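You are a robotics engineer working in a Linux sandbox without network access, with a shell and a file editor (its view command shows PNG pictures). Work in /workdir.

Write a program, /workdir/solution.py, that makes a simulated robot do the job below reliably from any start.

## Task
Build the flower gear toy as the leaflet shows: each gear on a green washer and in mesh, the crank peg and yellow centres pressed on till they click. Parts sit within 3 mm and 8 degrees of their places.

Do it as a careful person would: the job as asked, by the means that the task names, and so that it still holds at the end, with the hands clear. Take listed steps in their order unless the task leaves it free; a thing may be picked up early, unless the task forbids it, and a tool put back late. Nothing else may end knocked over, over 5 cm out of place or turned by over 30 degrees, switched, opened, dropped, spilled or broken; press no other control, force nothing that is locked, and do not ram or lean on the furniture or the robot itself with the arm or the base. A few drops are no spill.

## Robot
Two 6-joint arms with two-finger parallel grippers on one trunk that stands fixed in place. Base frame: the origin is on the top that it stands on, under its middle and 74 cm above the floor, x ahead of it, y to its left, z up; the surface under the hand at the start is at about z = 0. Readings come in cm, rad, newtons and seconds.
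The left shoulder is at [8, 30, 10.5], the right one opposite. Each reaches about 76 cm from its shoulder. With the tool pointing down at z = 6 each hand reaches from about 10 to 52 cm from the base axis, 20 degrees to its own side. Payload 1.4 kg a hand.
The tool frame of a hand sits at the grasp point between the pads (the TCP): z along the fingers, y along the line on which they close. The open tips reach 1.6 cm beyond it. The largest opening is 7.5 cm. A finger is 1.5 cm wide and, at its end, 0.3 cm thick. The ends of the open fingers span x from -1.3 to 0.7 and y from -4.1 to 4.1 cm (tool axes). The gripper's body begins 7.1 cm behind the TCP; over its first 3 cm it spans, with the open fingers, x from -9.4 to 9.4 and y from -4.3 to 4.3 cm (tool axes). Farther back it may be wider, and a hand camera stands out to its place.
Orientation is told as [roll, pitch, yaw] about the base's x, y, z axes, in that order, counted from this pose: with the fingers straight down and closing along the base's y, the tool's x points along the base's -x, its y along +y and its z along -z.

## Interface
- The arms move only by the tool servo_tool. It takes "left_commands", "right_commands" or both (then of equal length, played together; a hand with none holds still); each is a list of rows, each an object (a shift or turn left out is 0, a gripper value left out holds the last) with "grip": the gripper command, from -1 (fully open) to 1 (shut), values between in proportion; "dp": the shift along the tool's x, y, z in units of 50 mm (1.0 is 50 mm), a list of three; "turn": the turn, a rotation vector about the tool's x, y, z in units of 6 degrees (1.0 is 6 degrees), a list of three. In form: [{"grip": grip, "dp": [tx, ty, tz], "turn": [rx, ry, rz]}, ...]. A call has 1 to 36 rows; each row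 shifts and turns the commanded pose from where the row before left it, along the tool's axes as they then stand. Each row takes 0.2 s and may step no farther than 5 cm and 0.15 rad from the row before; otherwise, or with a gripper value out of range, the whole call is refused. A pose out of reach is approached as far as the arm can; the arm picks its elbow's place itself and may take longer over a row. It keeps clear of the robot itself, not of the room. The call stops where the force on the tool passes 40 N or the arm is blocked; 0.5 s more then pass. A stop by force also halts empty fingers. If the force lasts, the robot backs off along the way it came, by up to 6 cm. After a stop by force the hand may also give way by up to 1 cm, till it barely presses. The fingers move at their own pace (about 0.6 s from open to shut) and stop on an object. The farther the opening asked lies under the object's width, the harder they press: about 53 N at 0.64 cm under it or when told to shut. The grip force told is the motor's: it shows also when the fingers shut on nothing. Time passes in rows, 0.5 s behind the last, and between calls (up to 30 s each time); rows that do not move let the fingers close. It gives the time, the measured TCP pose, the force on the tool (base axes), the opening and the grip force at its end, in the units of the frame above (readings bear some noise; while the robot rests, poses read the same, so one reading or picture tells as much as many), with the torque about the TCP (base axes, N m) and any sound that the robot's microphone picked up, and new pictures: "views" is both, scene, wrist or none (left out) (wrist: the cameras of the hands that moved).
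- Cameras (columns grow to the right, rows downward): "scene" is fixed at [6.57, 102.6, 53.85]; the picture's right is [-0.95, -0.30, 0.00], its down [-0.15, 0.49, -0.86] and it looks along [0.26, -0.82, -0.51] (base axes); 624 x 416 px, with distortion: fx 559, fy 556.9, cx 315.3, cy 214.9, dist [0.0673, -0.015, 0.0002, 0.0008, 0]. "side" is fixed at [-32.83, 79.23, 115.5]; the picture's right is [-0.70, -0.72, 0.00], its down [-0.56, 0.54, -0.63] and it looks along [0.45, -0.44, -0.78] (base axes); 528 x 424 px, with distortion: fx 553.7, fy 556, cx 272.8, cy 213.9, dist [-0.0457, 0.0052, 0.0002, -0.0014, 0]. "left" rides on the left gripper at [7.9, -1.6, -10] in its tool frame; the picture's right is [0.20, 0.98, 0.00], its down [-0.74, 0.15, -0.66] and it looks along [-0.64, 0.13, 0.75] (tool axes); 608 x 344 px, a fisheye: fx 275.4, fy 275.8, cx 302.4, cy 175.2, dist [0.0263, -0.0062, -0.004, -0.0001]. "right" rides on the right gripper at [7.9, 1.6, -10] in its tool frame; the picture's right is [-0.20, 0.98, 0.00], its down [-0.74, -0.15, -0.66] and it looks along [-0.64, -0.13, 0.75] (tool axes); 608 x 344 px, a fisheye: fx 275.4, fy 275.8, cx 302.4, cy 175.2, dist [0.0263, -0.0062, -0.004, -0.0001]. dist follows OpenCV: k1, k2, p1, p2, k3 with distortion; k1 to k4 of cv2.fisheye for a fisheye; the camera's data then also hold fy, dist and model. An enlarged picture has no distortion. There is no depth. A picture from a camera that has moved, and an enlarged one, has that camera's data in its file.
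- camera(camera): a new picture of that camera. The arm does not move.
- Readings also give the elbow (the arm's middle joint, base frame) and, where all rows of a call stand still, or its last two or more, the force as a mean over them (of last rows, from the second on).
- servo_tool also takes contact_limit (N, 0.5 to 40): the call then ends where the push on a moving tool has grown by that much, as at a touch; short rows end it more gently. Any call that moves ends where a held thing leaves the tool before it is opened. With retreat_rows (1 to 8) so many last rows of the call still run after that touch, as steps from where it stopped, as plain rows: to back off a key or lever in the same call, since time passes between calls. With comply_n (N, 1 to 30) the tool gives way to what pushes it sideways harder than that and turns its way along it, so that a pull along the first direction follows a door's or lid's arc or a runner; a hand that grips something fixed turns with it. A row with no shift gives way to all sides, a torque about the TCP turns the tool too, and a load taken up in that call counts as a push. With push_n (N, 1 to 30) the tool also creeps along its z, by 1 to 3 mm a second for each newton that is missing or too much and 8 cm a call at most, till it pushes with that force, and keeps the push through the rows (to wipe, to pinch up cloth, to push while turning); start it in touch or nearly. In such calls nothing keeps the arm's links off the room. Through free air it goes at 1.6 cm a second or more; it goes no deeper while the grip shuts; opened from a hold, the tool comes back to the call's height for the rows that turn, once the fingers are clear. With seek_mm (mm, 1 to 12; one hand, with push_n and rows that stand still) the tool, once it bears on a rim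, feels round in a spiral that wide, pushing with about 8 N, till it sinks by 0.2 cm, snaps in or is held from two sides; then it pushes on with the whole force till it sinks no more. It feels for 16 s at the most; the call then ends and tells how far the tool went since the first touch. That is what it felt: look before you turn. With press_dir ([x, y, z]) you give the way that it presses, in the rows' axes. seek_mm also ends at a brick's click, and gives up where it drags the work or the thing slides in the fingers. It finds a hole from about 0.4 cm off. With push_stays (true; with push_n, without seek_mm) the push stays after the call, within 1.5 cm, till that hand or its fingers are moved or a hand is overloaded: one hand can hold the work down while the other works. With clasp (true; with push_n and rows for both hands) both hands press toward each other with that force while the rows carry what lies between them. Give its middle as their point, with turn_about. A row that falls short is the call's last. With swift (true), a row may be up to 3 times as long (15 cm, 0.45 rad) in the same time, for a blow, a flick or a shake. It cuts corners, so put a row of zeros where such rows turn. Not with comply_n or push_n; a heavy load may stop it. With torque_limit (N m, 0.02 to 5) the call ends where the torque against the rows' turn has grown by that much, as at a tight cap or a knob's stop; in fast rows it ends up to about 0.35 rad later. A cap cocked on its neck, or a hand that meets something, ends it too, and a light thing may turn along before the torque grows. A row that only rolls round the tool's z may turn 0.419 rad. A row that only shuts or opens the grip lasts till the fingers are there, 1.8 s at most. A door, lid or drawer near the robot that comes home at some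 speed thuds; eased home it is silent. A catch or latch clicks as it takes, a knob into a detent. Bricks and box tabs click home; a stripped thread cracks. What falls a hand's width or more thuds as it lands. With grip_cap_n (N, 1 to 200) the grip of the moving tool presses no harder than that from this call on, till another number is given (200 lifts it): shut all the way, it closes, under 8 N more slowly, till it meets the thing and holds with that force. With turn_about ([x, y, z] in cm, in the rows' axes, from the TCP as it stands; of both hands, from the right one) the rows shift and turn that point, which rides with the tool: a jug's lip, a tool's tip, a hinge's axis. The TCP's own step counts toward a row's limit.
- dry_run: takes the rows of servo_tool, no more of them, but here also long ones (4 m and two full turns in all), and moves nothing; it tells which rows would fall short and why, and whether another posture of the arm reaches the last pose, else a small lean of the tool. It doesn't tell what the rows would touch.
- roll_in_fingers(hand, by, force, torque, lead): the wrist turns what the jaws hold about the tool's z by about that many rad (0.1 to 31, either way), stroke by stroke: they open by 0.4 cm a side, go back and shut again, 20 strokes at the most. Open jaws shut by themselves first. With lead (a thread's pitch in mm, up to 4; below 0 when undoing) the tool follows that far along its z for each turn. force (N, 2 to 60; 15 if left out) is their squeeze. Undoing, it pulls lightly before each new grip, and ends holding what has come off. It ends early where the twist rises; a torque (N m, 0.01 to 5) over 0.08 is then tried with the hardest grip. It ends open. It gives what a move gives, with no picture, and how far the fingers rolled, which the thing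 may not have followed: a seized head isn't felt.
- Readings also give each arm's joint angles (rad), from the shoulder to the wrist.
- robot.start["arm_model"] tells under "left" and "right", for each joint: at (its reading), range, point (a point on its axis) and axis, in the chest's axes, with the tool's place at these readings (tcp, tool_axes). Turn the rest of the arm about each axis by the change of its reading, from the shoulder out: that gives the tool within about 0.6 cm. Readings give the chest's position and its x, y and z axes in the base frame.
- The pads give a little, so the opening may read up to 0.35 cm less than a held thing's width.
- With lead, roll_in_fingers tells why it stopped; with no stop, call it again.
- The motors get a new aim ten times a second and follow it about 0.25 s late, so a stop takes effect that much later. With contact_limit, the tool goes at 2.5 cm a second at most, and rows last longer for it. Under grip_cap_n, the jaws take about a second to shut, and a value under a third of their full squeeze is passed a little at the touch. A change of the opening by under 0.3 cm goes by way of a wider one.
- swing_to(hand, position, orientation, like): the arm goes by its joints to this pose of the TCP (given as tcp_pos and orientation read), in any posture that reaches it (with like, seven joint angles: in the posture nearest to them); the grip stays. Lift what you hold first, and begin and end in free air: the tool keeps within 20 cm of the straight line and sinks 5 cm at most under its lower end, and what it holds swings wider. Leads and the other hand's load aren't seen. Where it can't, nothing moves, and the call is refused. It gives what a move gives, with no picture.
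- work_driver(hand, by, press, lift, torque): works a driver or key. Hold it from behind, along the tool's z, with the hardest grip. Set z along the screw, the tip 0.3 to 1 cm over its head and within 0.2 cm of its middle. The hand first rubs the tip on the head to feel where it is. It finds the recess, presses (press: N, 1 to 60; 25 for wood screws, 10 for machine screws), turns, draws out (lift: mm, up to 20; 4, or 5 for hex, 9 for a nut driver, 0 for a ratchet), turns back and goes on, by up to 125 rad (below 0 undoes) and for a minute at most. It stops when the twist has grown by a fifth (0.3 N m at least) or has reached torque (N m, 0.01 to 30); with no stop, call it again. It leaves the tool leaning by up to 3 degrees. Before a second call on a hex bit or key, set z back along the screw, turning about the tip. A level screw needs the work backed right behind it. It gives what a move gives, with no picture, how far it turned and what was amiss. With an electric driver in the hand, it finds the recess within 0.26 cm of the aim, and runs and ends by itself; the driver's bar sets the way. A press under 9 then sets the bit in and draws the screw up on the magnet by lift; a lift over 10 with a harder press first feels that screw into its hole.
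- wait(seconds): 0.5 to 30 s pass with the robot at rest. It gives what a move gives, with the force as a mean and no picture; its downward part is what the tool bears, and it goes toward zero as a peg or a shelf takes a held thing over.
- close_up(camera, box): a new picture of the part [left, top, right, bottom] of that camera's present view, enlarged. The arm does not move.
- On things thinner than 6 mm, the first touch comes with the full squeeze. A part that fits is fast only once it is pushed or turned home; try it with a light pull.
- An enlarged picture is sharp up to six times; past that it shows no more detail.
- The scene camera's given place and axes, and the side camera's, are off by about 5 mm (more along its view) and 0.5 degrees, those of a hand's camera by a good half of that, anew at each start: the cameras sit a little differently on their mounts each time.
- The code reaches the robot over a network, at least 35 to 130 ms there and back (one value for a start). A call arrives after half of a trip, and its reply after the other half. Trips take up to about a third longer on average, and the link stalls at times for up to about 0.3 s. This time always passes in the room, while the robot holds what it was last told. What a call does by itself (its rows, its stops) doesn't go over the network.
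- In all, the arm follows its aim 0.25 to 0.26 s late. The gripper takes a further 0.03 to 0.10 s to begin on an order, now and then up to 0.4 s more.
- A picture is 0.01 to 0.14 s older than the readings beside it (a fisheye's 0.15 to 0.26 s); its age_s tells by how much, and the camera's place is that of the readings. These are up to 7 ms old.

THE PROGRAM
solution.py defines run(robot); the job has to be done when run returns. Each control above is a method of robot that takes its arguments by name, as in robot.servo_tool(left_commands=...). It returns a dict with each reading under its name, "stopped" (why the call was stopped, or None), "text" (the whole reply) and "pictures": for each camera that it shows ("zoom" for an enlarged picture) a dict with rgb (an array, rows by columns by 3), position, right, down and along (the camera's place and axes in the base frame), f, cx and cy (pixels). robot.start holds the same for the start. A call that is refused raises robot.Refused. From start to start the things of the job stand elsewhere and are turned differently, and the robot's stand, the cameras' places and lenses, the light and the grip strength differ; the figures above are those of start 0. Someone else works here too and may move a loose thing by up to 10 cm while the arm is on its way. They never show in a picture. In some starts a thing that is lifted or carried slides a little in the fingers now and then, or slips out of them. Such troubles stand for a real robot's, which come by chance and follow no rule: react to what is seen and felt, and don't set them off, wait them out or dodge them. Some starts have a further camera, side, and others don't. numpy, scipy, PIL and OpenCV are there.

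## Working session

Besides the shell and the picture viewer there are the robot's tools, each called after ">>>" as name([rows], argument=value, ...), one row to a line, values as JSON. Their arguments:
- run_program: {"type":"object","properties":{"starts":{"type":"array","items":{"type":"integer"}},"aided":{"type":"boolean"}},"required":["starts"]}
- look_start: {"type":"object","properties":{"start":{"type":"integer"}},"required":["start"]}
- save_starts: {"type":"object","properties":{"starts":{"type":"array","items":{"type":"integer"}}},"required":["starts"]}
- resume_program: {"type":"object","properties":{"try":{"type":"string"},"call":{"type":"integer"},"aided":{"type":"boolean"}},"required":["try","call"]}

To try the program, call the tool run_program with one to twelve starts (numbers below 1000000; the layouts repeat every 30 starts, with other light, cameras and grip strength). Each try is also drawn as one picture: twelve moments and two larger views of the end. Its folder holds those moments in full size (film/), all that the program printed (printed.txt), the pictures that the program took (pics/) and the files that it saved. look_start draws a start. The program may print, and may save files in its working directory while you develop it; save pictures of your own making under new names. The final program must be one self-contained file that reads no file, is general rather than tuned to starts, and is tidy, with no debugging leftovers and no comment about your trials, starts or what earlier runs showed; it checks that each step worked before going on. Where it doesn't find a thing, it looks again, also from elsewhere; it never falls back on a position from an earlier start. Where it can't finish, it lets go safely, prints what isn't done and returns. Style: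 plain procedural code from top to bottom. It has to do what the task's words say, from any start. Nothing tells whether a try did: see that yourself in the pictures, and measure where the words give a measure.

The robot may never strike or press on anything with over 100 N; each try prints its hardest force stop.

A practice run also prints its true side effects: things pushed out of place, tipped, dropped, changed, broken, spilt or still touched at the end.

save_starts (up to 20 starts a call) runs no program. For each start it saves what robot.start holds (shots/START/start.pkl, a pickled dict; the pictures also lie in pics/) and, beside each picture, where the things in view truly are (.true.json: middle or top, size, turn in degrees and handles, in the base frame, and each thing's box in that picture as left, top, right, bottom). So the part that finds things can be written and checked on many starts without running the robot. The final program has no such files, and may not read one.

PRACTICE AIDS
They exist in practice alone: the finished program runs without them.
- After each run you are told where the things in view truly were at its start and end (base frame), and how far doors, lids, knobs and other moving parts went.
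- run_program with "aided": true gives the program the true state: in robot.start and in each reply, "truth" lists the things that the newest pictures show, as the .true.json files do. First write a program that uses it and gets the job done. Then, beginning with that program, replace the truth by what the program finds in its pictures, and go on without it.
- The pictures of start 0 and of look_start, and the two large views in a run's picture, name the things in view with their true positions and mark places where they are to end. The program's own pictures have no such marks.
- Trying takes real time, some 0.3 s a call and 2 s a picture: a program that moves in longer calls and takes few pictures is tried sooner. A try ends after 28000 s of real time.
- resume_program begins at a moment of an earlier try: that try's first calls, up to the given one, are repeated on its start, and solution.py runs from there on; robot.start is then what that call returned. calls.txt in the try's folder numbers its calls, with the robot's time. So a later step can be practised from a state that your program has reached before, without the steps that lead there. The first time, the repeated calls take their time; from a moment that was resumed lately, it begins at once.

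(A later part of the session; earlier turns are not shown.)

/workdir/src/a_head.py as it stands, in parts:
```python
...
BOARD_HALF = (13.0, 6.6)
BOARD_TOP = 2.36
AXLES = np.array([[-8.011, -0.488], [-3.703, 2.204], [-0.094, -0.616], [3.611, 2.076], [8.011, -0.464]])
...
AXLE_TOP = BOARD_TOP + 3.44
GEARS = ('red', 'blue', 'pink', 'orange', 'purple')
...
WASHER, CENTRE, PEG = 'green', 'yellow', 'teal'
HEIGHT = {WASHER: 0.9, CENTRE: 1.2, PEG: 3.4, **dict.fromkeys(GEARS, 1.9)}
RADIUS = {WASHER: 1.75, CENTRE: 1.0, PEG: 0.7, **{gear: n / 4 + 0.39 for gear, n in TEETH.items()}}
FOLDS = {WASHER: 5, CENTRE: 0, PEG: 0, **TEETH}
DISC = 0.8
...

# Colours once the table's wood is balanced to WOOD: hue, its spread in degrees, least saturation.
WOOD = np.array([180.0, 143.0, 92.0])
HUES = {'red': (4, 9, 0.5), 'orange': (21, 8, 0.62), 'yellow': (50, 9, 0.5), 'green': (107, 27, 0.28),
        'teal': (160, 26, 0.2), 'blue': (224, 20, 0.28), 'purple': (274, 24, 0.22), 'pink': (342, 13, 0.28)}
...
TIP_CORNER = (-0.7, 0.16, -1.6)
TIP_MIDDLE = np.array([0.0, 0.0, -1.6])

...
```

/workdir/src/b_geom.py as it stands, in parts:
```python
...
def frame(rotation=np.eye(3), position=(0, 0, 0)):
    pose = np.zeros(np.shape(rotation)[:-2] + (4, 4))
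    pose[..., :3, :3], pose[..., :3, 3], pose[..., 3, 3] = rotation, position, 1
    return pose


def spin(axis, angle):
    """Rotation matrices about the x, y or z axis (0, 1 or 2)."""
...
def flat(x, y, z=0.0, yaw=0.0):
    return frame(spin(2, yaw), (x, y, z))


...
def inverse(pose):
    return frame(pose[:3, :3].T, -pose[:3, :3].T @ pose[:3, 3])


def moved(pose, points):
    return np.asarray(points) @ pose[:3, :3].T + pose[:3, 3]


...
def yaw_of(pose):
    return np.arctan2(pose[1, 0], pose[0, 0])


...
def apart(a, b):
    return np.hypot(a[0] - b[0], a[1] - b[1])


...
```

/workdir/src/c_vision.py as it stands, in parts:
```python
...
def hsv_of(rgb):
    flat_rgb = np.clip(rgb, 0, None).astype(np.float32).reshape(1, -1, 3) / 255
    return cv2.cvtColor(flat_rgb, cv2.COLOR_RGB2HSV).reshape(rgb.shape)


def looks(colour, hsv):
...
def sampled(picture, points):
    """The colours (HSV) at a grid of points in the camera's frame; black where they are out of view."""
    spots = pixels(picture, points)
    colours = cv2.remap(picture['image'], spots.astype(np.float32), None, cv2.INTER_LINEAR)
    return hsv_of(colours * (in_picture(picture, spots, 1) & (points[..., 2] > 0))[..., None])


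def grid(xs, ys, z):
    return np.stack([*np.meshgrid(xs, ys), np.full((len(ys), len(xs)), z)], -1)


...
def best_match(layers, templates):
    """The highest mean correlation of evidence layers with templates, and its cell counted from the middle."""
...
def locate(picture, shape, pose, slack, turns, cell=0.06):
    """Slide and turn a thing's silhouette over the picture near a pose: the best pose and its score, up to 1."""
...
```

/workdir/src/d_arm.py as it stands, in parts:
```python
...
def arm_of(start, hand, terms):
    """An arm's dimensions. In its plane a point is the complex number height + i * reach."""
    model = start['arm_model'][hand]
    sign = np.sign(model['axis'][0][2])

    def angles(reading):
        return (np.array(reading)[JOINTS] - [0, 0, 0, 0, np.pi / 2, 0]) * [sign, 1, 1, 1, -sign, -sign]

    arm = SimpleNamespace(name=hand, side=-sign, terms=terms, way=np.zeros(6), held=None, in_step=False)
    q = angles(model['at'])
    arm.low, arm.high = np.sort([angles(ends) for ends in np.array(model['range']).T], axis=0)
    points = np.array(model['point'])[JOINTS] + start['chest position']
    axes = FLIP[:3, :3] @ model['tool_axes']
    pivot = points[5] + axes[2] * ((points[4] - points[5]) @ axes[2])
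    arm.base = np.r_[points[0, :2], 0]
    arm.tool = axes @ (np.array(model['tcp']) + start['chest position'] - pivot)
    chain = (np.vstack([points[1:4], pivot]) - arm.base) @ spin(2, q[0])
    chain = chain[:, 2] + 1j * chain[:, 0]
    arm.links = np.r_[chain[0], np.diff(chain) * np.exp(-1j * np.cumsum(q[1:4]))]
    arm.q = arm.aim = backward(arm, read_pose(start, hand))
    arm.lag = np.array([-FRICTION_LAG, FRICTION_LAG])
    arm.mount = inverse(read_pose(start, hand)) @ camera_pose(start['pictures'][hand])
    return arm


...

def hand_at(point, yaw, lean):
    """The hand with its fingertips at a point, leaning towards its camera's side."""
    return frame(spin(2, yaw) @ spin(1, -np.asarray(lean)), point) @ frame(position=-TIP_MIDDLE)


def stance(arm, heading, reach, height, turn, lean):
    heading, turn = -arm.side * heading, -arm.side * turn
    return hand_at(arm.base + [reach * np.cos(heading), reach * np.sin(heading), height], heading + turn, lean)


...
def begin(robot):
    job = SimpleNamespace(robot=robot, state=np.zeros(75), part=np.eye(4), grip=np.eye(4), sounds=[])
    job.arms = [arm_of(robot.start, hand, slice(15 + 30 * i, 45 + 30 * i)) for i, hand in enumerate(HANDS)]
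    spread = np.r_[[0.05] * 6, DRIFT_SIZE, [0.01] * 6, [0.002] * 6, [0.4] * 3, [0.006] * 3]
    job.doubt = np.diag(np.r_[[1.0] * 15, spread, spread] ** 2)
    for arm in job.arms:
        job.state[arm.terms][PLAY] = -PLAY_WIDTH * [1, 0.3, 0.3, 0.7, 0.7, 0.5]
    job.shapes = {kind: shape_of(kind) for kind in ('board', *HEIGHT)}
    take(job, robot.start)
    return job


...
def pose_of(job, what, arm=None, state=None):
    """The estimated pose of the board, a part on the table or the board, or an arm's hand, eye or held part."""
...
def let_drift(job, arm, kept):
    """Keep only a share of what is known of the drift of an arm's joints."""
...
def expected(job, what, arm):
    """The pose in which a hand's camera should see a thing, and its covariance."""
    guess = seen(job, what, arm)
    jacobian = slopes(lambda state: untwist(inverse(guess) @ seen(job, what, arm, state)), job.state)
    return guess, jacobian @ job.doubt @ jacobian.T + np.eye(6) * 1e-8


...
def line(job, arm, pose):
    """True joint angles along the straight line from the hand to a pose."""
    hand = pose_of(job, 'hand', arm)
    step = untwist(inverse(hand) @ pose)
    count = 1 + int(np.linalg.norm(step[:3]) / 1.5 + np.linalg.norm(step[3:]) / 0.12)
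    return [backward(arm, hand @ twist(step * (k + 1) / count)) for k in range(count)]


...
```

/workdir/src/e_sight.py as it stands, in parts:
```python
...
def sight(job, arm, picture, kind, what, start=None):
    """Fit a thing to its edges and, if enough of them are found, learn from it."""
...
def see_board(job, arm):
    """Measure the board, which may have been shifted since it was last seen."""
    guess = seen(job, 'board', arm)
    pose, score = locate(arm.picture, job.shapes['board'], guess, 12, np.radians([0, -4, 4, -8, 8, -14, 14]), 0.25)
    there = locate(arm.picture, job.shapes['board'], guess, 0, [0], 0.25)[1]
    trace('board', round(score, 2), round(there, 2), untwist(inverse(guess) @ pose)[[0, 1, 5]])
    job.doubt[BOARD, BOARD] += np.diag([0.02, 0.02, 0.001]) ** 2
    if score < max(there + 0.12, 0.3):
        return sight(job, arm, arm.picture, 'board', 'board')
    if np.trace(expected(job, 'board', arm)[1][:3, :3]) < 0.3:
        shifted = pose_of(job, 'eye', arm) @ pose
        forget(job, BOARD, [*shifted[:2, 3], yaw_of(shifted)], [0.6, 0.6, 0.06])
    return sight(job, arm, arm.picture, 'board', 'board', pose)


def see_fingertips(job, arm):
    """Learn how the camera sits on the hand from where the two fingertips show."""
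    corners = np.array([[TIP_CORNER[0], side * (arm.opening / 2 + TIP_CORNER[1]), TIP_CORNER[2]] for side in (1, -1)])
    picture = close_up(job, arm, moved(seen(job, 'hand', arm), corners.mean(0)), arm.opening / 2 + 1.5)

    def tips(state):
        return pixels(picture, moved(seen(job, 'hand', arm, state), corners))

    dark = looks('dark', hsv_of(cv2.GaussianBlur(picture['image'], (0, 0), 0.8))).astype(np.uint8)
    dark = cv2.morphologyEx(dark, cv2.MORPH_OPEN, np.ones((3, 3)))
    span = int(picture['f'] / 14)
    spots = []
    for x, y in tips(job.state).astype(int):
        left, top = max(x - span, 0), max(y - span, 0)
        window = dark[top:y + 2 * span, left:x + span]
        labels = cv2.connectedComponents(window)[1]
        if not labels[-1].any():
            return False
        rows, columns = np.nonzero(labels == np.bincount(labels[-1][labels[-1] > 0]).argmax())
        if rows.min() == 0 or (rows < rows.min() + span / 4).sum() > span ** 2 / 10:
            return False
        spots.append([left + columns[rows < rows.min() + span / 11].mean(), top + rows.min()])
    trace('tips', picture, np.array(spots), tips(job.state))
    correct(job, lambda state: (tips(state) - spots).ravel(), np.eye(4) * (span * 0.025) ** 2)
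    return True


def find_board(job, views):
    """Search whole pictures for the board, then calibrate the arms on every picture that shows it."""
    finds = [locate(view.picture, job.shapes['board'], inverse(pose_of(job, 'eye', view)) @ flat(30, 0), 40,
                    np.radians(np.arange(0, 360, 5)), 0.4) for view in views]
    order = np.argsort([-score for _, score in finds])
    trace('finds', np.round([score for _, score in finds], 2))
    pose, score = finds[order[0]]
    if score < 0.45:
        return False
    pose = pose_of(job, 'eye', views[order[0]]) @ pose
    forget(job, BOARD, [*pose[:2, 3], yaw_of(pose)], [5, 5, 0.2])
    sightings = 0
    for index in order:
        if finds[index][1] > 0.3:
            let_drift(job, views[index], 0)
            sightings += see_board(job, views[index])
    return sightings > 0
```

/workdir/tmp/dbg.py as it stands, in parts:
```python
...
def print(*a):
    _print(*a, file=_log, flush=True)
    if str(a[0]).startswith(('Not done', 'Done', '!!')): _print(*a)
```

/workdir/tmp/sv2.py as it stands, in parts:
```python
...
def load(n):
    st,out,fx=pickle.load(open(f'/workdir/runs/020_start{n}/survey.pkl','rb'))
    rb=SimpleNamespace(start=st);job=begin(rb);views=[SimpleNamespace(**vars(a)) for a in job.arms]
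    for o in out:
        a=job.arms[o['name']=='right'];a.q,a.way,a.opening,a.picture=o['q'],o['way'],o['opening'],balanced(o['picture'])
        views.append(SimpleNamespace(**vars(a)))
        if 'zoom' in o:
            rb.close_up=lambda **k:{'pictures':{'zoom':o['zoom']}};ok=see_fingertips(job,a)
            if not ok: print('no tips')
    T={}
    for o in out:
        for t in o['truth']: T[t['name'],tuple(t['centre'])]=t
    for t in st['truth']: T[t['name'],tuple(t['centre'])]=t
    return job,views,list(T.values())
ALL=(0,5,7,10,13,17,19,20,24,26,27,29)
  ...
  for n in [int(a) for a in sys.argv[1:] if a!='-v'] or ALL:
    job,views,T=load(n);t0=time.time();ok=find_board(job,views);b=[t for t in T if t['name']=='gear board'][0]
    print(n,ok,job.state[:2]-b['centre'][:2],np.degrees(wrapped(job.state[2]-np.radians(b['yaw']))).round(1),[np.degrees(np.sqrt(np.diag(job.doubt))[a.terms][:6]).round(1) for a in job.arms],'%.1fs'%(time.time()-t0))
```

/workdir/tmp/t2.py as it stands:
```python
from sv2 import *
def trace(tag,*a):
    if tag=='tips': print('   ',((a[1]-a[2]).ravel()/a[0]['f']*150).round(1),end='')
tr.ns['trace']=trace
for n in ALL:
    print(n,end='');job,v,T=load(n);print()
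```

View /workdir/tmp/a.png

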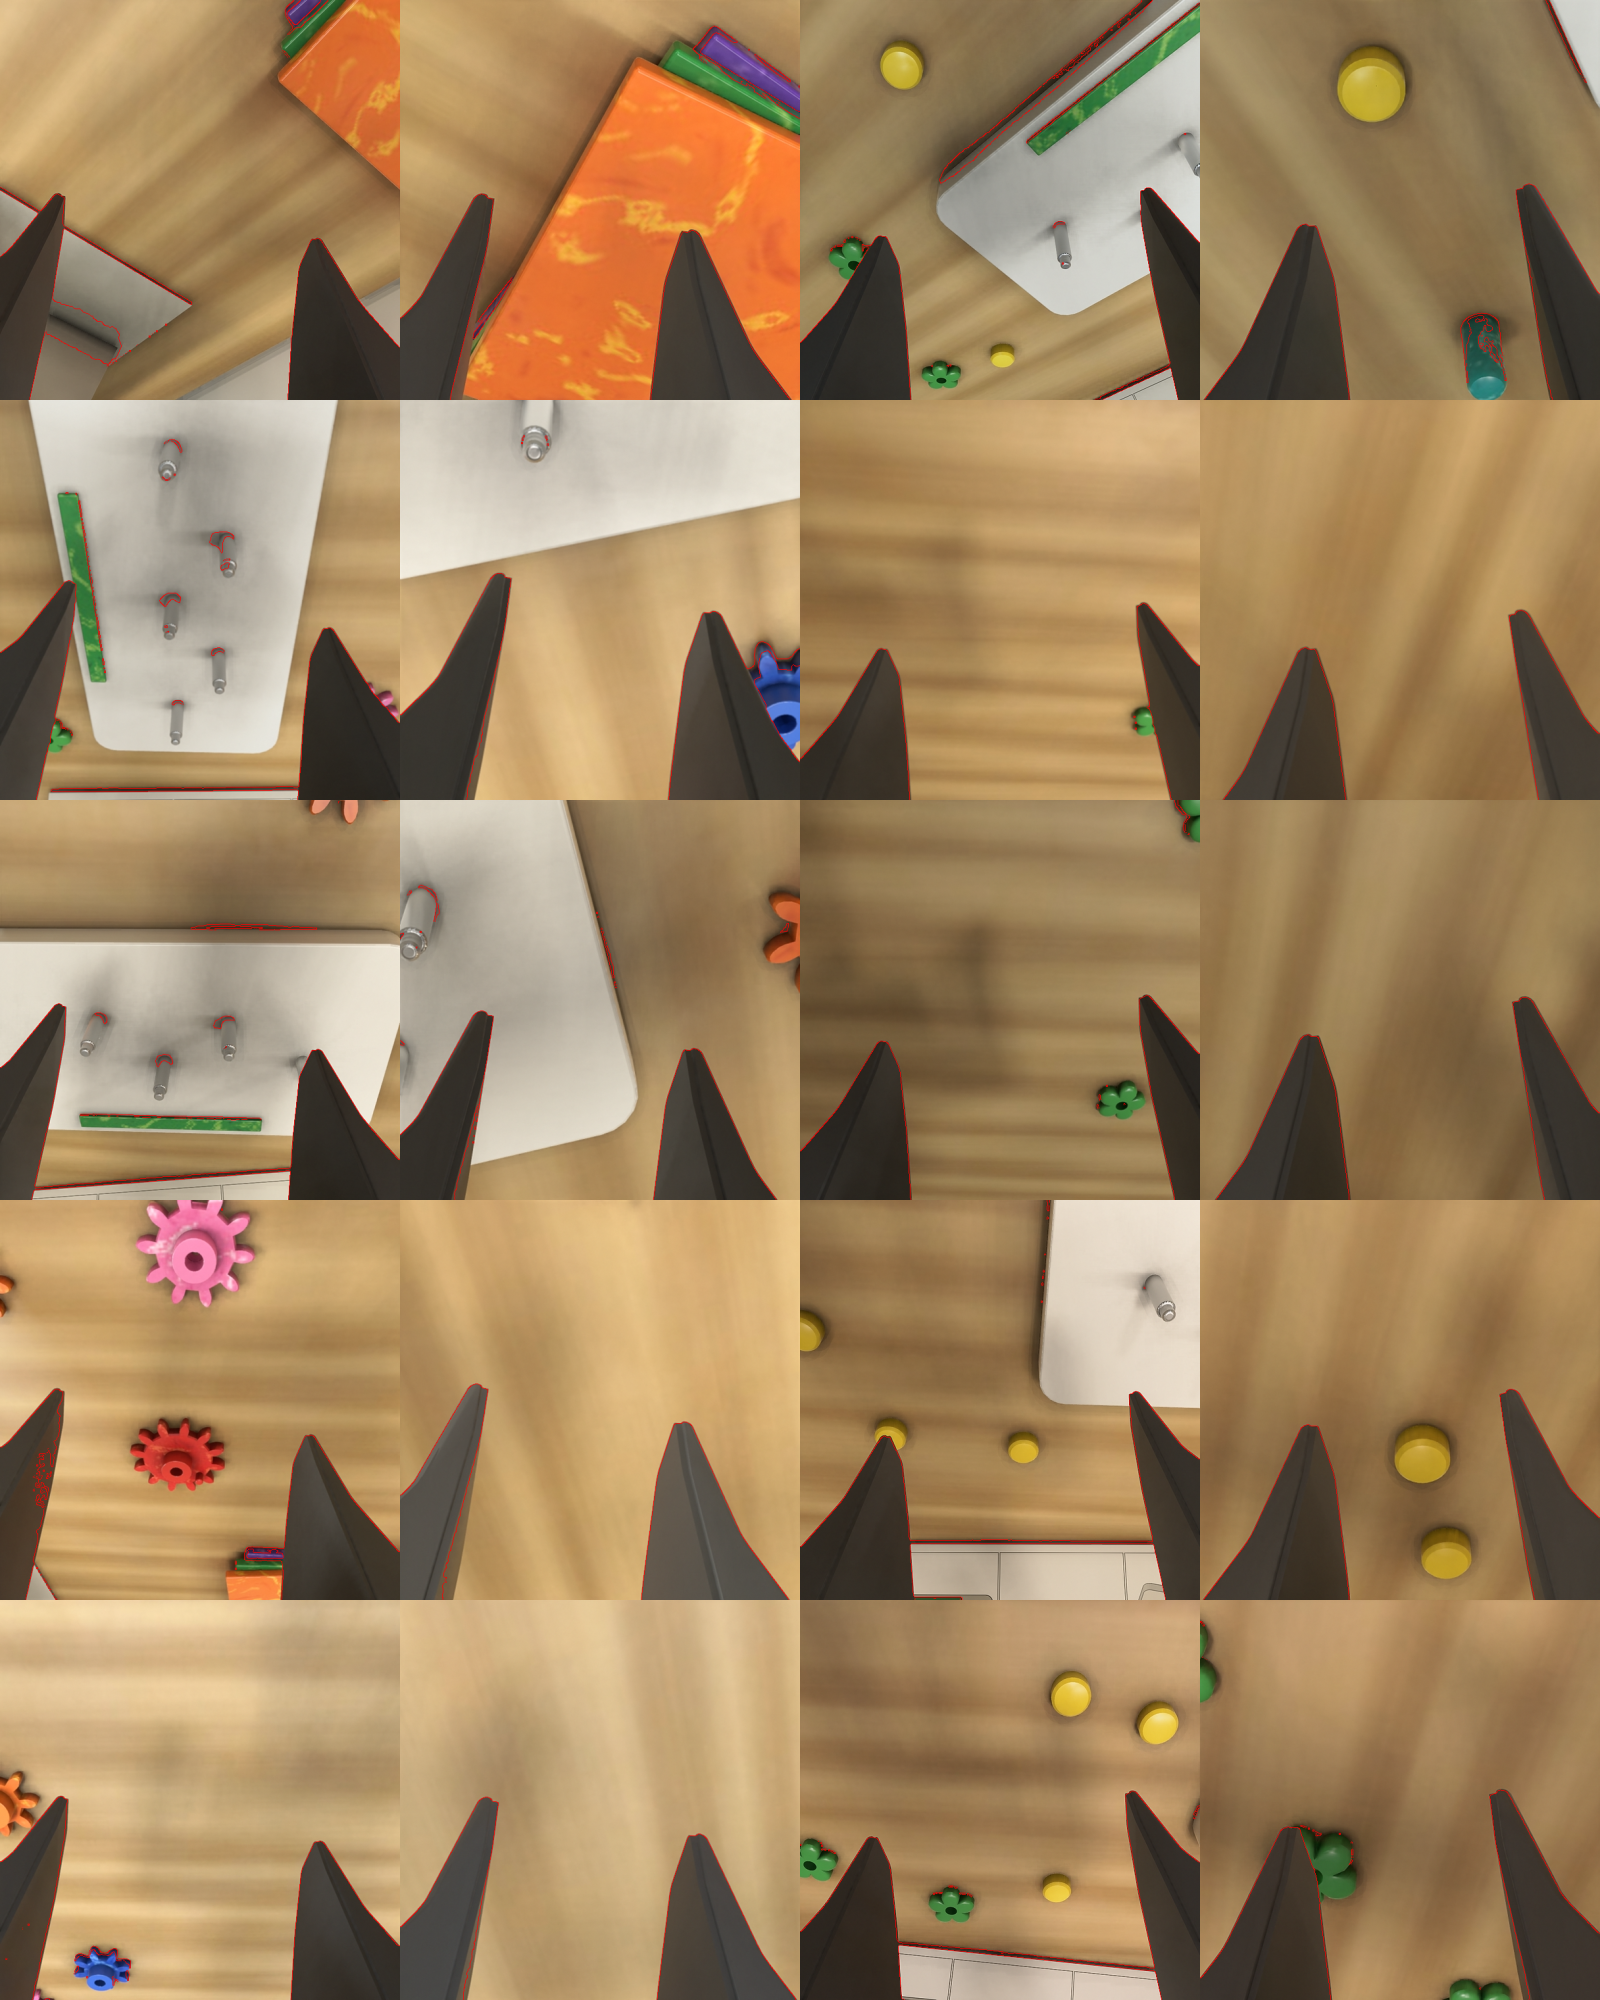

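```bash
cd /workdir; python3 - <<'E'
s=open('src/e_sight.py').read()
a=s.index("    dark = looks('dark', hsv_of(cv2.Gauss");b=s.index("    trace('tips'")
s=s[:a]+'''    hsv = hsv_of(cv2.GaussianBlur(picture['image'], (0, 0), 0.8))
    dark = cv2.morphologyEx(looks('dark', hsv).astype(np.uint8), cv2.MORPH_OPEN, np.ones((3, 3)))
    plain = dark | looks('wood', hsv) | looks('white', hsv)
    span = int(picture['f'] / 14)
    spots = []
    for x, y in tips(job.state).astype(int):
        left, top = max(x - span, 0), max(y - span, 0)
        labels = cv2.connectedComponents(dark[top:y + 2 * span, left:x + span])[1]
        if not labels[-1].any() or plain[top:y + span // 2, left:x + span].mean() < 0.95:
            return
        rows, columns = np.nonzero(labels == np.bincount(labels[-1][labels[-1] > 0]).argmax())
        if rows.min() == 0 or (rows < rows.min() + span / 4).sum() > span ** 2 / 10:
            return
        spots.append([left + columns[rows < rows.min() + span / 11].mean(), top + rows.min()])
'''+s[b:]
s=s.replace('''(span * 0.025) ** 2)
    return True
''','''(span * 0.025) ** 2)
    arm.tips_seen += 1
''')
a=s.index("    sightings = 0")
s=s[:a]+'''    sightings = 0
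    for index in order:
        let_drift(job, views[index], 0)
        sightings += see_board(job, views[index])
    return sightings > 0


'''
s=s.replace('''    if score < max(there + 0.12, 0.3):
        return sight(job, arm, arm.picture, 'board', 'board')
    if np.trace(expected(job, 'board', arm)[1][:3, :3]) < 0.3:
''','''    if score < max(there + 0.12, 0.33):
        return there > 0.12 and sight(job, arm, arm.picture, 'board', 'board')
    if np.trace(expected(job, 'board', arm)[1][:3, :3]) < 0.5:
''')
open('src/e_sight.py','w').write(s)
s=open('src/d_arm.py').read()
s=s.replace("way=np.zeros(6), held=None, in_step=False)","way=np.zeros(6), held=None, in_step=False, tips_seen=0)")
a=s.index('def hand_at(');b=s.index('def stance(')
s=s[:a]+'''def hand_at(point, yaw, lean):
    """The hand leaning towards its camera's side, the pads astride a point that is level with their lowest corner."""
    corner = TIP_CORNER[0] if lean >= 0 else 0.8
    ahead = frame(position=((corner - 0.15) * np.cos(lean) ** 3, 0, 0))
    return frame(spin(2, yaw), point) @ ahead @ frame(spin(1, -lean)) @ frame(position=(-corner, 0, -TIP_CORNER[2]))


'''+s[b:]
s=s.replace("sounds=[])","sounds=[])\n    job.loose, job.built, job.leaflet = [], [], None")
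open('src/d_arm.py','w').write(s)
s=open('src/a_head.py').read()
s=s.replace("TIP_MIDDLE = np.array([0.0, 0.0, -1.6])","TIP_MIDDLE = np.array([0.15, 0.0, -1.6])")
s=s.replace("# Colours once","""# The leaflet's half width, height and backward lean, and the cells of the table's map.
LEAFLET = (21.0, 26.0, np.radians(30))
MAP_X, MAP_Y = np.arange(-30, 100, 0.5), np.arange(-90, 90, 0.5)

# Colours once""")
open('src/a_head.py','w').write(s)
E
cat > src/f_map.py <<'E'
# ---------------------------------------------------------------- what stands on the table

def from_board(job, points):
    """How far points are from the board's slab."""
    local = moved(inverse(pose_of(job, 'board')), points)
    beside = np.linalg.norm(np.maximum(np.abs(local[..., :2]) - BOARD_HALF, 0), axis=-1)
    return np.maximum(beside, local[..., 2] - BOARD_TOP)


def from_leaflet(job, points):
    if job.leaflet is None:
        return np.full(points.shape[:-1], 99.0)
    (half, height, lean), (x, y, z) = LEAFLET, np.moveaxis(moved(inverse(job.leaflet), points), -1, 0)
    return np.max([z * np.sin(lean) - x * np.cos(lean), np.abs(y) - half, z - height], axis=0)


def from_posts(posts, points):
    """How far points are from upright cylinders, given as rows of x, y, radius and height."""
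    x, y, radius, height = np.reshape(posts, (-1, 4)).T
    beside = np.hypot(points[..., :1] - x, points[..., 1:2] - y) - radius
    return np.maximum(beside, points[..., 2:] - height).min(-1, initial=99)


def posts_of(kind, pose):
    x, y, z = pose[:3, 3]
    if kind in GEARS:
        return [(x, y, RADIUS[kind], z + DISC), (x, y, 1.0, z + HEIGHT[kind])]
    return [(x, y, RADIUS[kind], z + HEIGHT[kind])]


def board_posts(job, skip=None):
    """The axles and the parts that have been put on, save for those that stand at skip."""
    board = pose_of(job, 'board')
    posts = [(*moved(board, [x, y, 0])[:2], 0.4, AXLE_TOP) for x, y in AXLES]
    posts += [post for part in job.built for post in posts_of(part.kind, board @ part.pose)]
    return [post for post in posts if skip is None or apart(post, skip) > 0.5]


def loose_posts(job, skip=None):
    return [post for part in job.loose for post in posts_of(part.kind, part.pose)
            if skip is None or apart(post, skip) > 0.5]


def map_table(job, views):
    """Mark where bare wood shows, and find the leaflet as a long white edge that rises from it."""
    cells = grid(MAP_X, MAP_Y, 0)
    wood, white = np.zeros((2, *cells.shape[:2]))
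    for view in views:
        eye = pose_of(job, 'eye', view)
        hsv = sampled(view.picture, moved(inverse(eye), cells))
        free = from_board(job, cells + (eye[:3, 3] - cells) * BOARD_TOP / eye[2, 3]) > 1
        weight = free * (from_board(job, cells) > 1) / np.linalg.norm(cells - eye[:3, 3], axis=-1) ** 2
        wood += weight * looks('wood', hsv)
        white += weight * looks('white', hsv)
    job.wood = wood > white / 2
    evidence = np.where(job.wood, -1, white > 0)
    around, best = grid(*[np.arange(-54, 55) * 0.5] * 2, 0), 0.25
    for yaw in np.radians(np.arange(-90, 91, 2)):
        behind, along, _ = np.moveaxis(np.abs(around @ spin(2, yaw) - [2, 0, 0]) - [2, LEAFLET[0], 0], -1, 0)
        front = (around @ spin(2, yaw))[..., 0] < 0
        template = 1.0 * (behind < 0) * np.where(along < 0, 1, -4.0 * (along < 5)) - front * (behind < 4) * (along < 5)
        score, shift = best_match([evidence], [template])
        if score > best:
            best, job.leaflet = score, flat(*cells[len(MAP_Y) // 2, len(MAP_X) // 2, :2] + shift * 0.5, 0, yaw)
    trace('leaflet', best, job.leaflet[:2, 3], np.degrees(yaw_of(job.leaflet)))
    job.evidence = evidence


def turns_of(kind):
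    return np.arange(8) * np.pi / 4 / FOLDS[kind] if FOLDS[kind] else [0]


def scan(job, view):
    """Bring the list of loose parts up to date with a picture."""
    eye = pose_of(job, 'eye', view)
    cell, steps = 0.15, np.arange(-42, 42, 0.15)
    cells = grid(steps + eye[0, 3], steps + eye[1, 3], 0.6)
    hsv = sampled(view.picture, moved(inverse(eye), cells))
    bare = looks('wood', hsv)
    for part in list(job.loose):
        near = np.linalg.norm(cells[..., :2] - part.pose[:2, 3], axis=-1) < RADIUS[part.kind] / 2 + 0.05 * part.range
        if near.any() and bare[near].mean() > 0.97:
            job.loose.remove(part)
    for kind in HEIGHT:
        mask = cv2.morphologyEx(looks(kind, hsv).astype(np.uint8), cv2.MORPH_OPEN, np.ones((3, 3)))
        _, _, boxes, middles = cv2.connectedComponentsWithStats(mask)
        for box, middle in zip(boxes[1:], middles[1:]):
            spot = cells[0, 0] + [*middle * cell, 0]
            ray = np.linspace(spot, eye[:3, 3], 80)
            hidden = min(from_board(job, ray).min(), from_leaflet(job, ray).min() + 0.5,
                         from_posts(board_posts(job), ray).min()) < 0.1
            if hidden or not 1 < box[4] * cell ** 2 / RADIUS[kind] ** 2 < 7 * max(1, HEIGHT[kind] / RADIUS[kind]):
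                continue
            pose, score = locate(view.picture, job.shapes[kind], inverse(eye) @ flat(*spot[:2]), 3, turns_of(kind), 0.09)
            trace('blob', kind, spot[:2], round(score, 2), round(np.linalg.norm(pose[:3, 3])))
            if score > 0.5:
                note(job, SimpleNamespace(kind=kind, pose=eye @ pose, range=np.linalg.norm(pose[:3, 3]) / score ** 2,
                                          picture=view.picture))


def note(job, part):
    """Enter a sighting in the list of loose parts, unless that part has been seen much better."""
    for known in job.loose:
        gap = apart(known.pose[:2, 3], part.pose[:2, 3])
        if known.kind == part.kind and known.picture is not part.picture and (
                part.kind not in (WASHER, CENTRE) or gap < 1 + 0.03 * (known.range + part.range)):
            if part.range < max(1.2 * known.range, 40):
                vars(known).update(vars(part))
            return
    job.loose.append(part)


E
sed -i 's/\[a-e\]_/[a-z]_/' tmp/tr.py tmp/mk.sh
sed -i "s/;ok=see_fingertips(job,a)/;see_fingertips(job,a)/;/if not ok: print/d" tmp/sv2.py
cd tmp; python3 t2.py; cat > t.py <<'E'
from sv2 import *
ims=[]
for n in [int(a) for a in sys.argv[1:] if a!='-v'] or ALL:
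    job,views,T=load(n);find_board(job,views);t0=time.time();map_table(job,views);t1=time.time()
    for v in views: scan(job,v)
    im=np.dstack([(job.evidence*100+128).astype(np.uint8)]*3).copy();P=lambda p:(int((p[0]-MAP_X[0])*2),int((p[1]-MAP_Y[0])*2))
    cv2.line(im,P(moved(job.leaflet,[0,21,0])),P(moved(job.leaflet,[0,-21,0])),(0,0,255),1)
    col={'green':(0,200,0),'yellow':(0,255,255),'teal':(200,200,0)}
    for p in job.loose: cv2.circle(im,P(p.pose[:2,3]),int(RADIUS[p.kind]*2),col.get(p.kind,(255,0,255)),-1)
    im=np.ascontiguousarray(im.transpose(1,0,2)[::-1,::-1]);cv2.putText(im,str(n),(5,20),0,.7,(0,0,255),2);ims.append(im)
    T=[t for t in T if t['name']!='gear board']
    err=[min(apart(t['centre'],p.pose[:2,3]) for p in job.loose) for t in T]
    print(n,{k:sum(p.kind==k for p in job.loose) for k in HEIGHT if sum(p.kind==k for p in job.loose)!=(5 if k in(WASHER,CENTRE) else 1)},'err',np.sort(err)[-4:],[t['centre'][:2] for t,e in zip(T,err) if e>3],'%.1f %.1fs'%(t1-t0,time.time()-t1))
while len(ims)%4: ims.append(ims[0]*0)
cv2.imwrite('/workdir/tmp/a.png',np.vstack([np.hstack(ims[i:i+4]) for i in range(0,len(ims),4)]))
E
python3 t.py
```

```text
0    [3.5 0.6 2.6 0.6]    [2.4 0.9 0.9 1.1]    [-0.1 -0.1  0.2 -0. ]
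5    [-2.   0.5 -2.7  0.6]    [ 3.2 -1.3  1.2 -0.7]
7    [ 1.2 -2.5  0.7 -2.7]    [2.7 3.2 0.6 3.2]    [ 0.  -0.1 -0.1 -0. ]
10    [0.1 2.7 2.2 2.2]
13    [ 1.4 -0.7  0.3 -0.4]
17    [-1.9  3.3 -3.1  3.2]    [ 0.2  0.1 -0.  -0.1]    [4.  1.1 0.8 1.5]    [-0.1  0.   0.  -0.1]
19    [-3.3  0.4 -3.2  0.4]    [-2.3  2.3 -1.7  2.5]    [ 0.2  0.  -0.  -0. ]
20    [-3.7 -0.7 -3.1 -0.9]    [ 0.2 -0.2  0.  -0.4]    [ 0.2 -0.1  1.4 -0.3]
24    [-1.5 -0.3 -2.  -0.3]
26    [-0.5 -1.1 -0.  -0.8]    [ 0.1 -0.1  0.1 -0.1]    [-3.6  2.2 -1.1  1.7]    [-0.2 -0.1  0.1 -0.1]
27    [-1.   2.6 -0.8  2. ]    [0.2 0.1 0.1 0. ]    [-1.8  3.1 -0.7  2.5]    [ 0.2 -0.1 -0.3 -0.1]
29    [-0.5  1.2 -1.9  1.3]    [ 0.2 -0.2  0.1 -0.2]    [-0.8 -0.  -2.3  0.2]
0 {} err [1.04 1.2  1.34 1.55] [] 1.2 4.4s
5 {} err [0.42 0.43 0.63 0.66] [] 1.2 3.3s
7 {'orange': 0} err [ 1.13  1.23  1.36 15.02] [[17.8, 60.3]] 1.4 4.0s
10 {} err [1.18 1.21 1.24 1.35] [] 1.0 3.5s
13 {} err [0.6  0.64 0.73 0.86] [] 1.3 4.2sTraceback (most recent call last):
  File "/workdir/tmp/t.py", line 5, in <module>
    for v in views: scan(job,v)
                    ~~~~^^^^^^^
  File "<string>", line 794, in scan
ValueError: The truth value of an array with more than one element is ambiguous. Use a.any() or a.all()
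```

View /workdir/tmp/a.png

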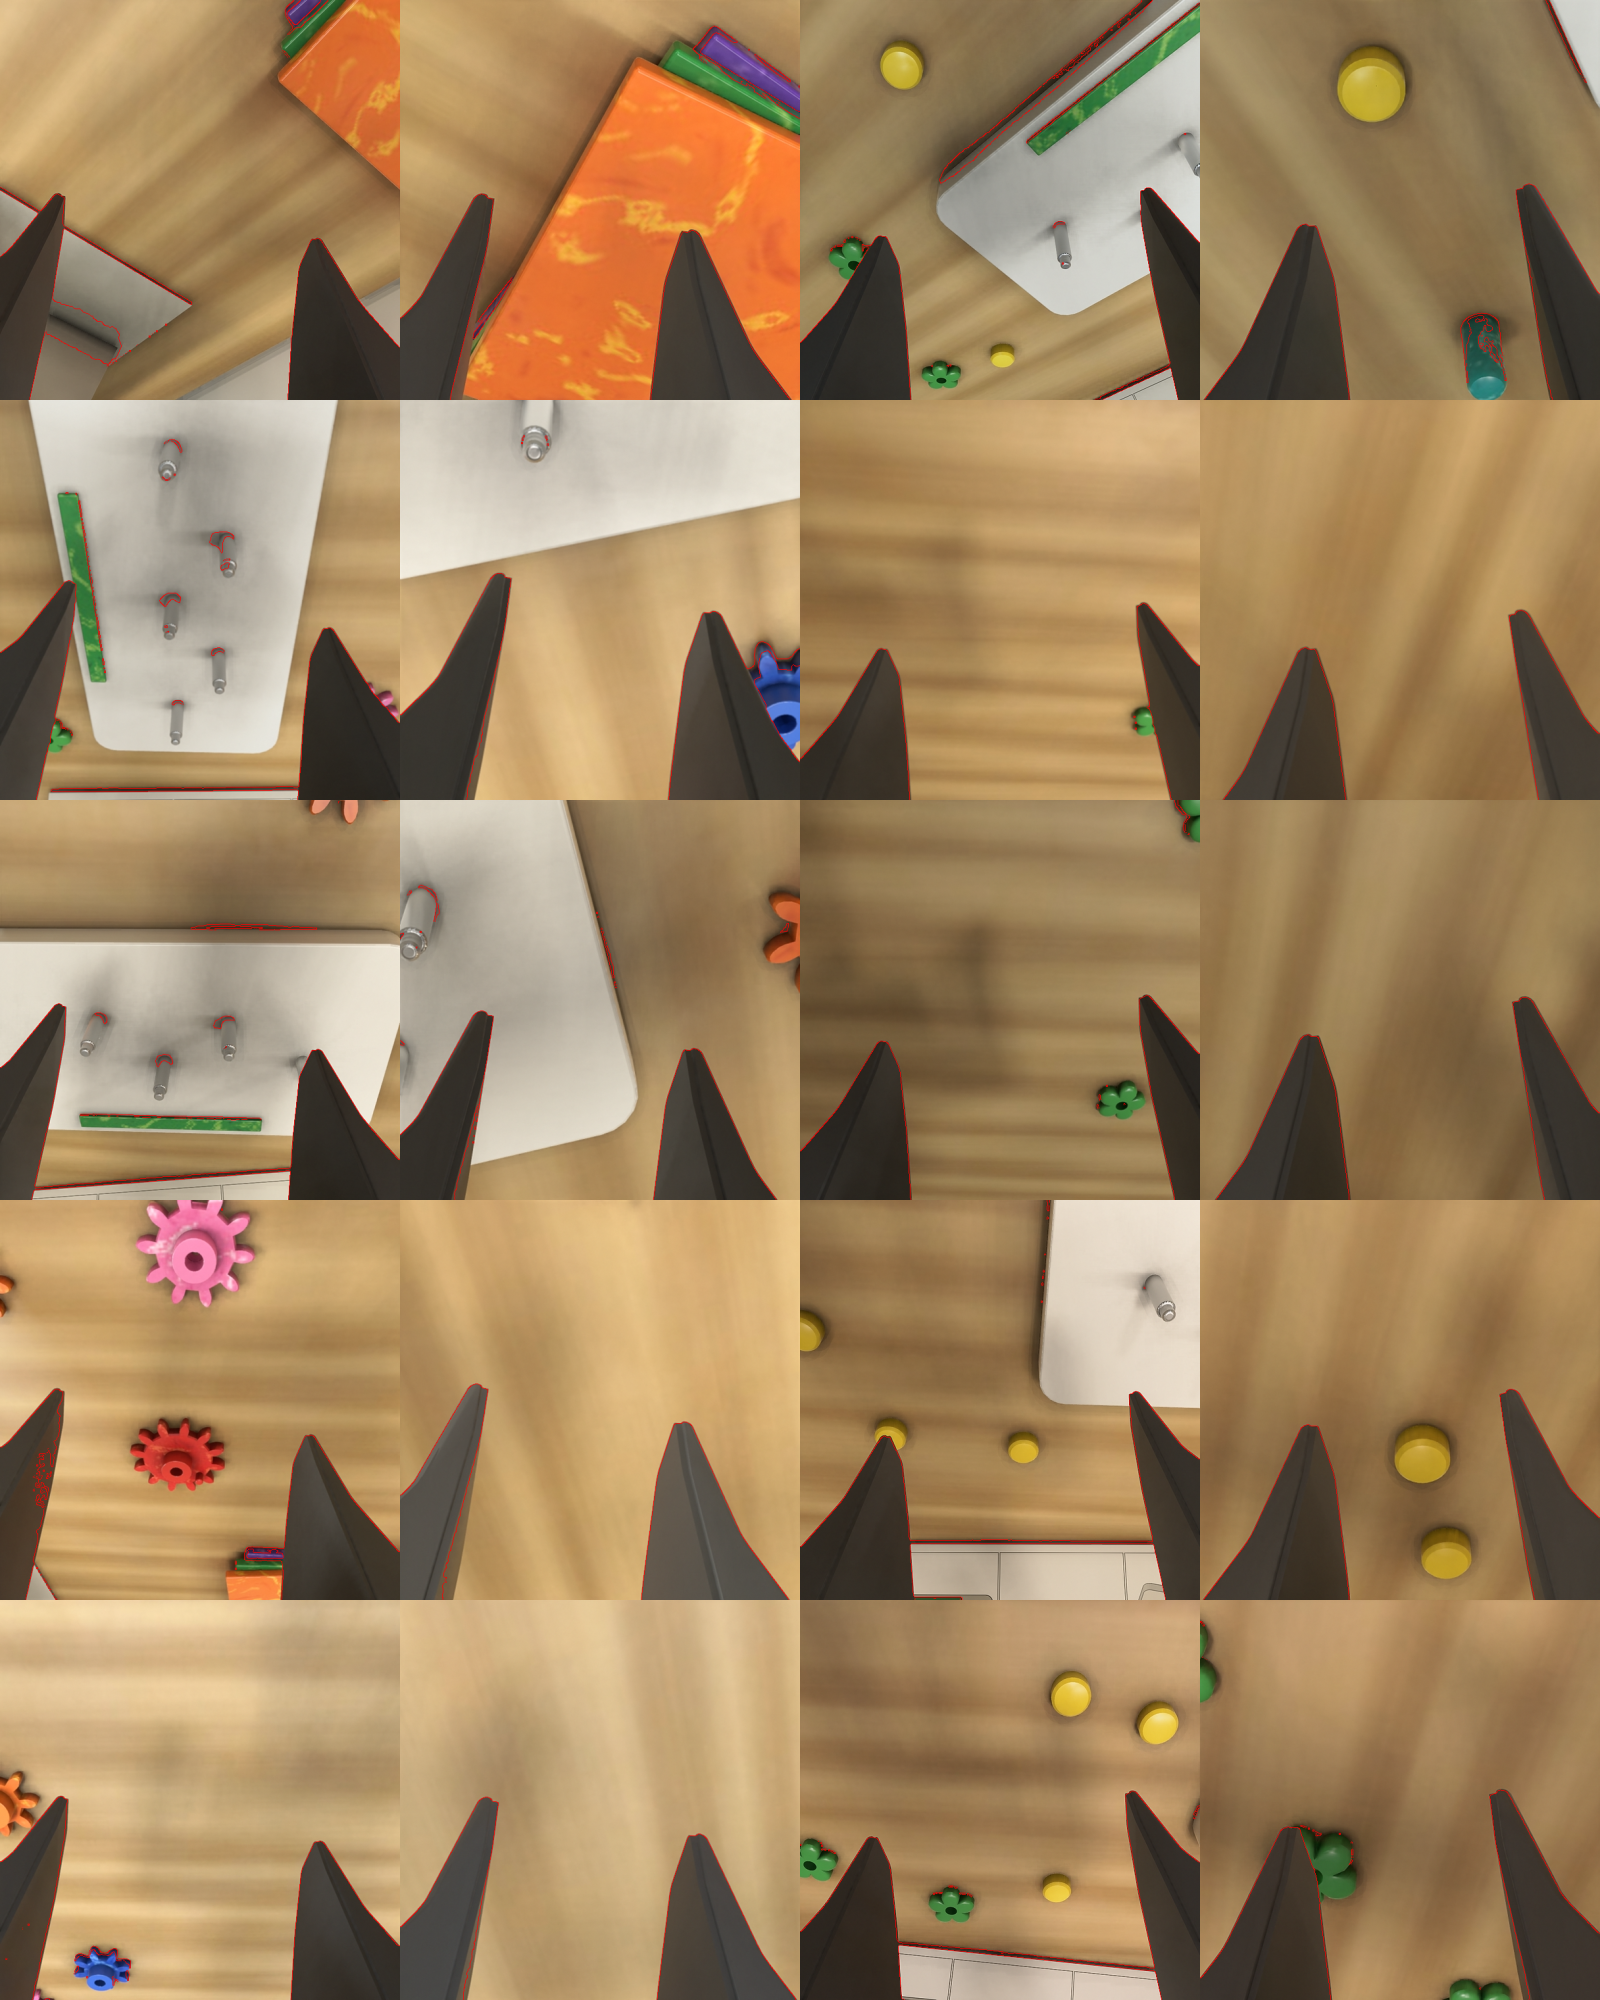

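```bash
cd /workdir; python3 - <<'E'
s=open('src/f_map.py').read()
s=s.replace("            job.loose.remove(part)\n","            strike(job, part)\n")
s=s.replace("def note(job, part):",'''def strike(job, part):
    job.loose = [other for other in job.loose if other is not part]


def note(job, part):''').replace("for part in list(job.loose):","for part in job.loose:")
open('src/f_map.py','w').write(s)
s=open('src/e_sight.py').read()
s=s.replace("    plain = dark | looks('wood', hsv) | looks('white', hsv)\n","    coloured = np.any([looks(colour, hsv) for colour in HUES], axis=0) & (dark == 0)\n")
s=s.replace("plain[top:y + span // 2, left:x + span].mean() < 0.95","coloured[top:y + span // 2, left:x + span].mean() > 0.04")
open('src/e_sight.py','w').write(s)
E
cd tmp; python3 t2.py; python3 t.py
```

```text
0    [3.5 0.6 2.6 0.6]    [2.4 0.9 0.9 1.1]    [-0.1 -0.1  0.2 -0. ]
5    [-2.   0.5 -2.7  0.6]    [ 3.2 -1.3  1.2 -0.7]
7    [ 1.2 -2.5  0.7 -2.7]    [2.7 3.2 0.6 3.2]    [ 0.  -0.1 -0.1 -0. ]
10    [0.1 2.7 2.2 2.2]
13    [ 1.4 -0.7  0.3 -0.4]
17    [-1.9  3.3 -3.1  3.2]    [ 0.2  0.1 -0.  -0.1]    [4.  1.1 0.8 1.5]    [-0.1  0.   0.  -0.1]
19    [-3.3  0.4 -3.2  0.4]    [-2.3  2.3 -1.7  2.5]    [ 0.2  0.  -0.  -0. ]
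20    [-3.7 -0.7 -3.1 -0.9]    [ 0.2 -0.2  0.  -0.4]    [ 0.2 -0.1  1.4 -0.3]
24    [-1.5 -0.3 -2.  -0.3]
26    [-0.5 -1.1 -0.  -0.8]    [ 0.1 -0.1  0.1 -0.1]    [-3.6  2.2 -1.1  1.7]    [-0.2 -0.1  0.1 -0.1]
27    [-1.   2.6 -0.8  2. ]    [0.2 0.1 0.1 0. ]    [-1.8  3.1 -0.7  2.5]    [ 0.2 -0.1 -0.3 -0.1]
29    [-0.5  1.2 -1.9  1.3]    [ 0.2 -0.2  0.1 -0.2]    [-0.8 -0.  -2.3  0.2]
0 {} err [1.04 1.2  1.34 1.55] [] 1.2 4.3s
5 {} err [0.42 0.43 0.63 0.66] [] 1.2 3.7s
7 {'orange': 0} err [ 1.13  1.23  1.36 15.02] [[17.8, 60.3]] 1.1 4.2s
10 {} err [1.18 1.21 1.24 1.35] [] 1.3 3.5s
13 {} err [0.6  0.64 0.73 0.86] [] 1.3 4.3s
17 {'yellow': 4, 'blue': 0} err [ 1.87  1.92  7.93 16.48] [[27.2, 64.4], [16.7, 22.6]] 1.2 4.0s
19 {'yellow': 4} err [ 1.24  1.32  1.36 20.47] [[-9.1, 16.9]] 1.3 3.9s
20 {'yellow': 6} err [1.51 1.57 1.84 2.14] [] 1.3 4.3s
24 {} err [0.99 1.1  1.12 1.19] [] 1.2 4.0s
26 {'yellow': 7} err [1.33 1.67 1.9  2.09] [] 1.1 4.3s
27 {'pink': 0} err [ 2.4   2.46  2.52 20.72] [[16.1, 59.0]] 1.1 3.9s
29 {'yellow': 8} err [0.34 0.34 0.47 0.58] [] 1.1 4.7s
```

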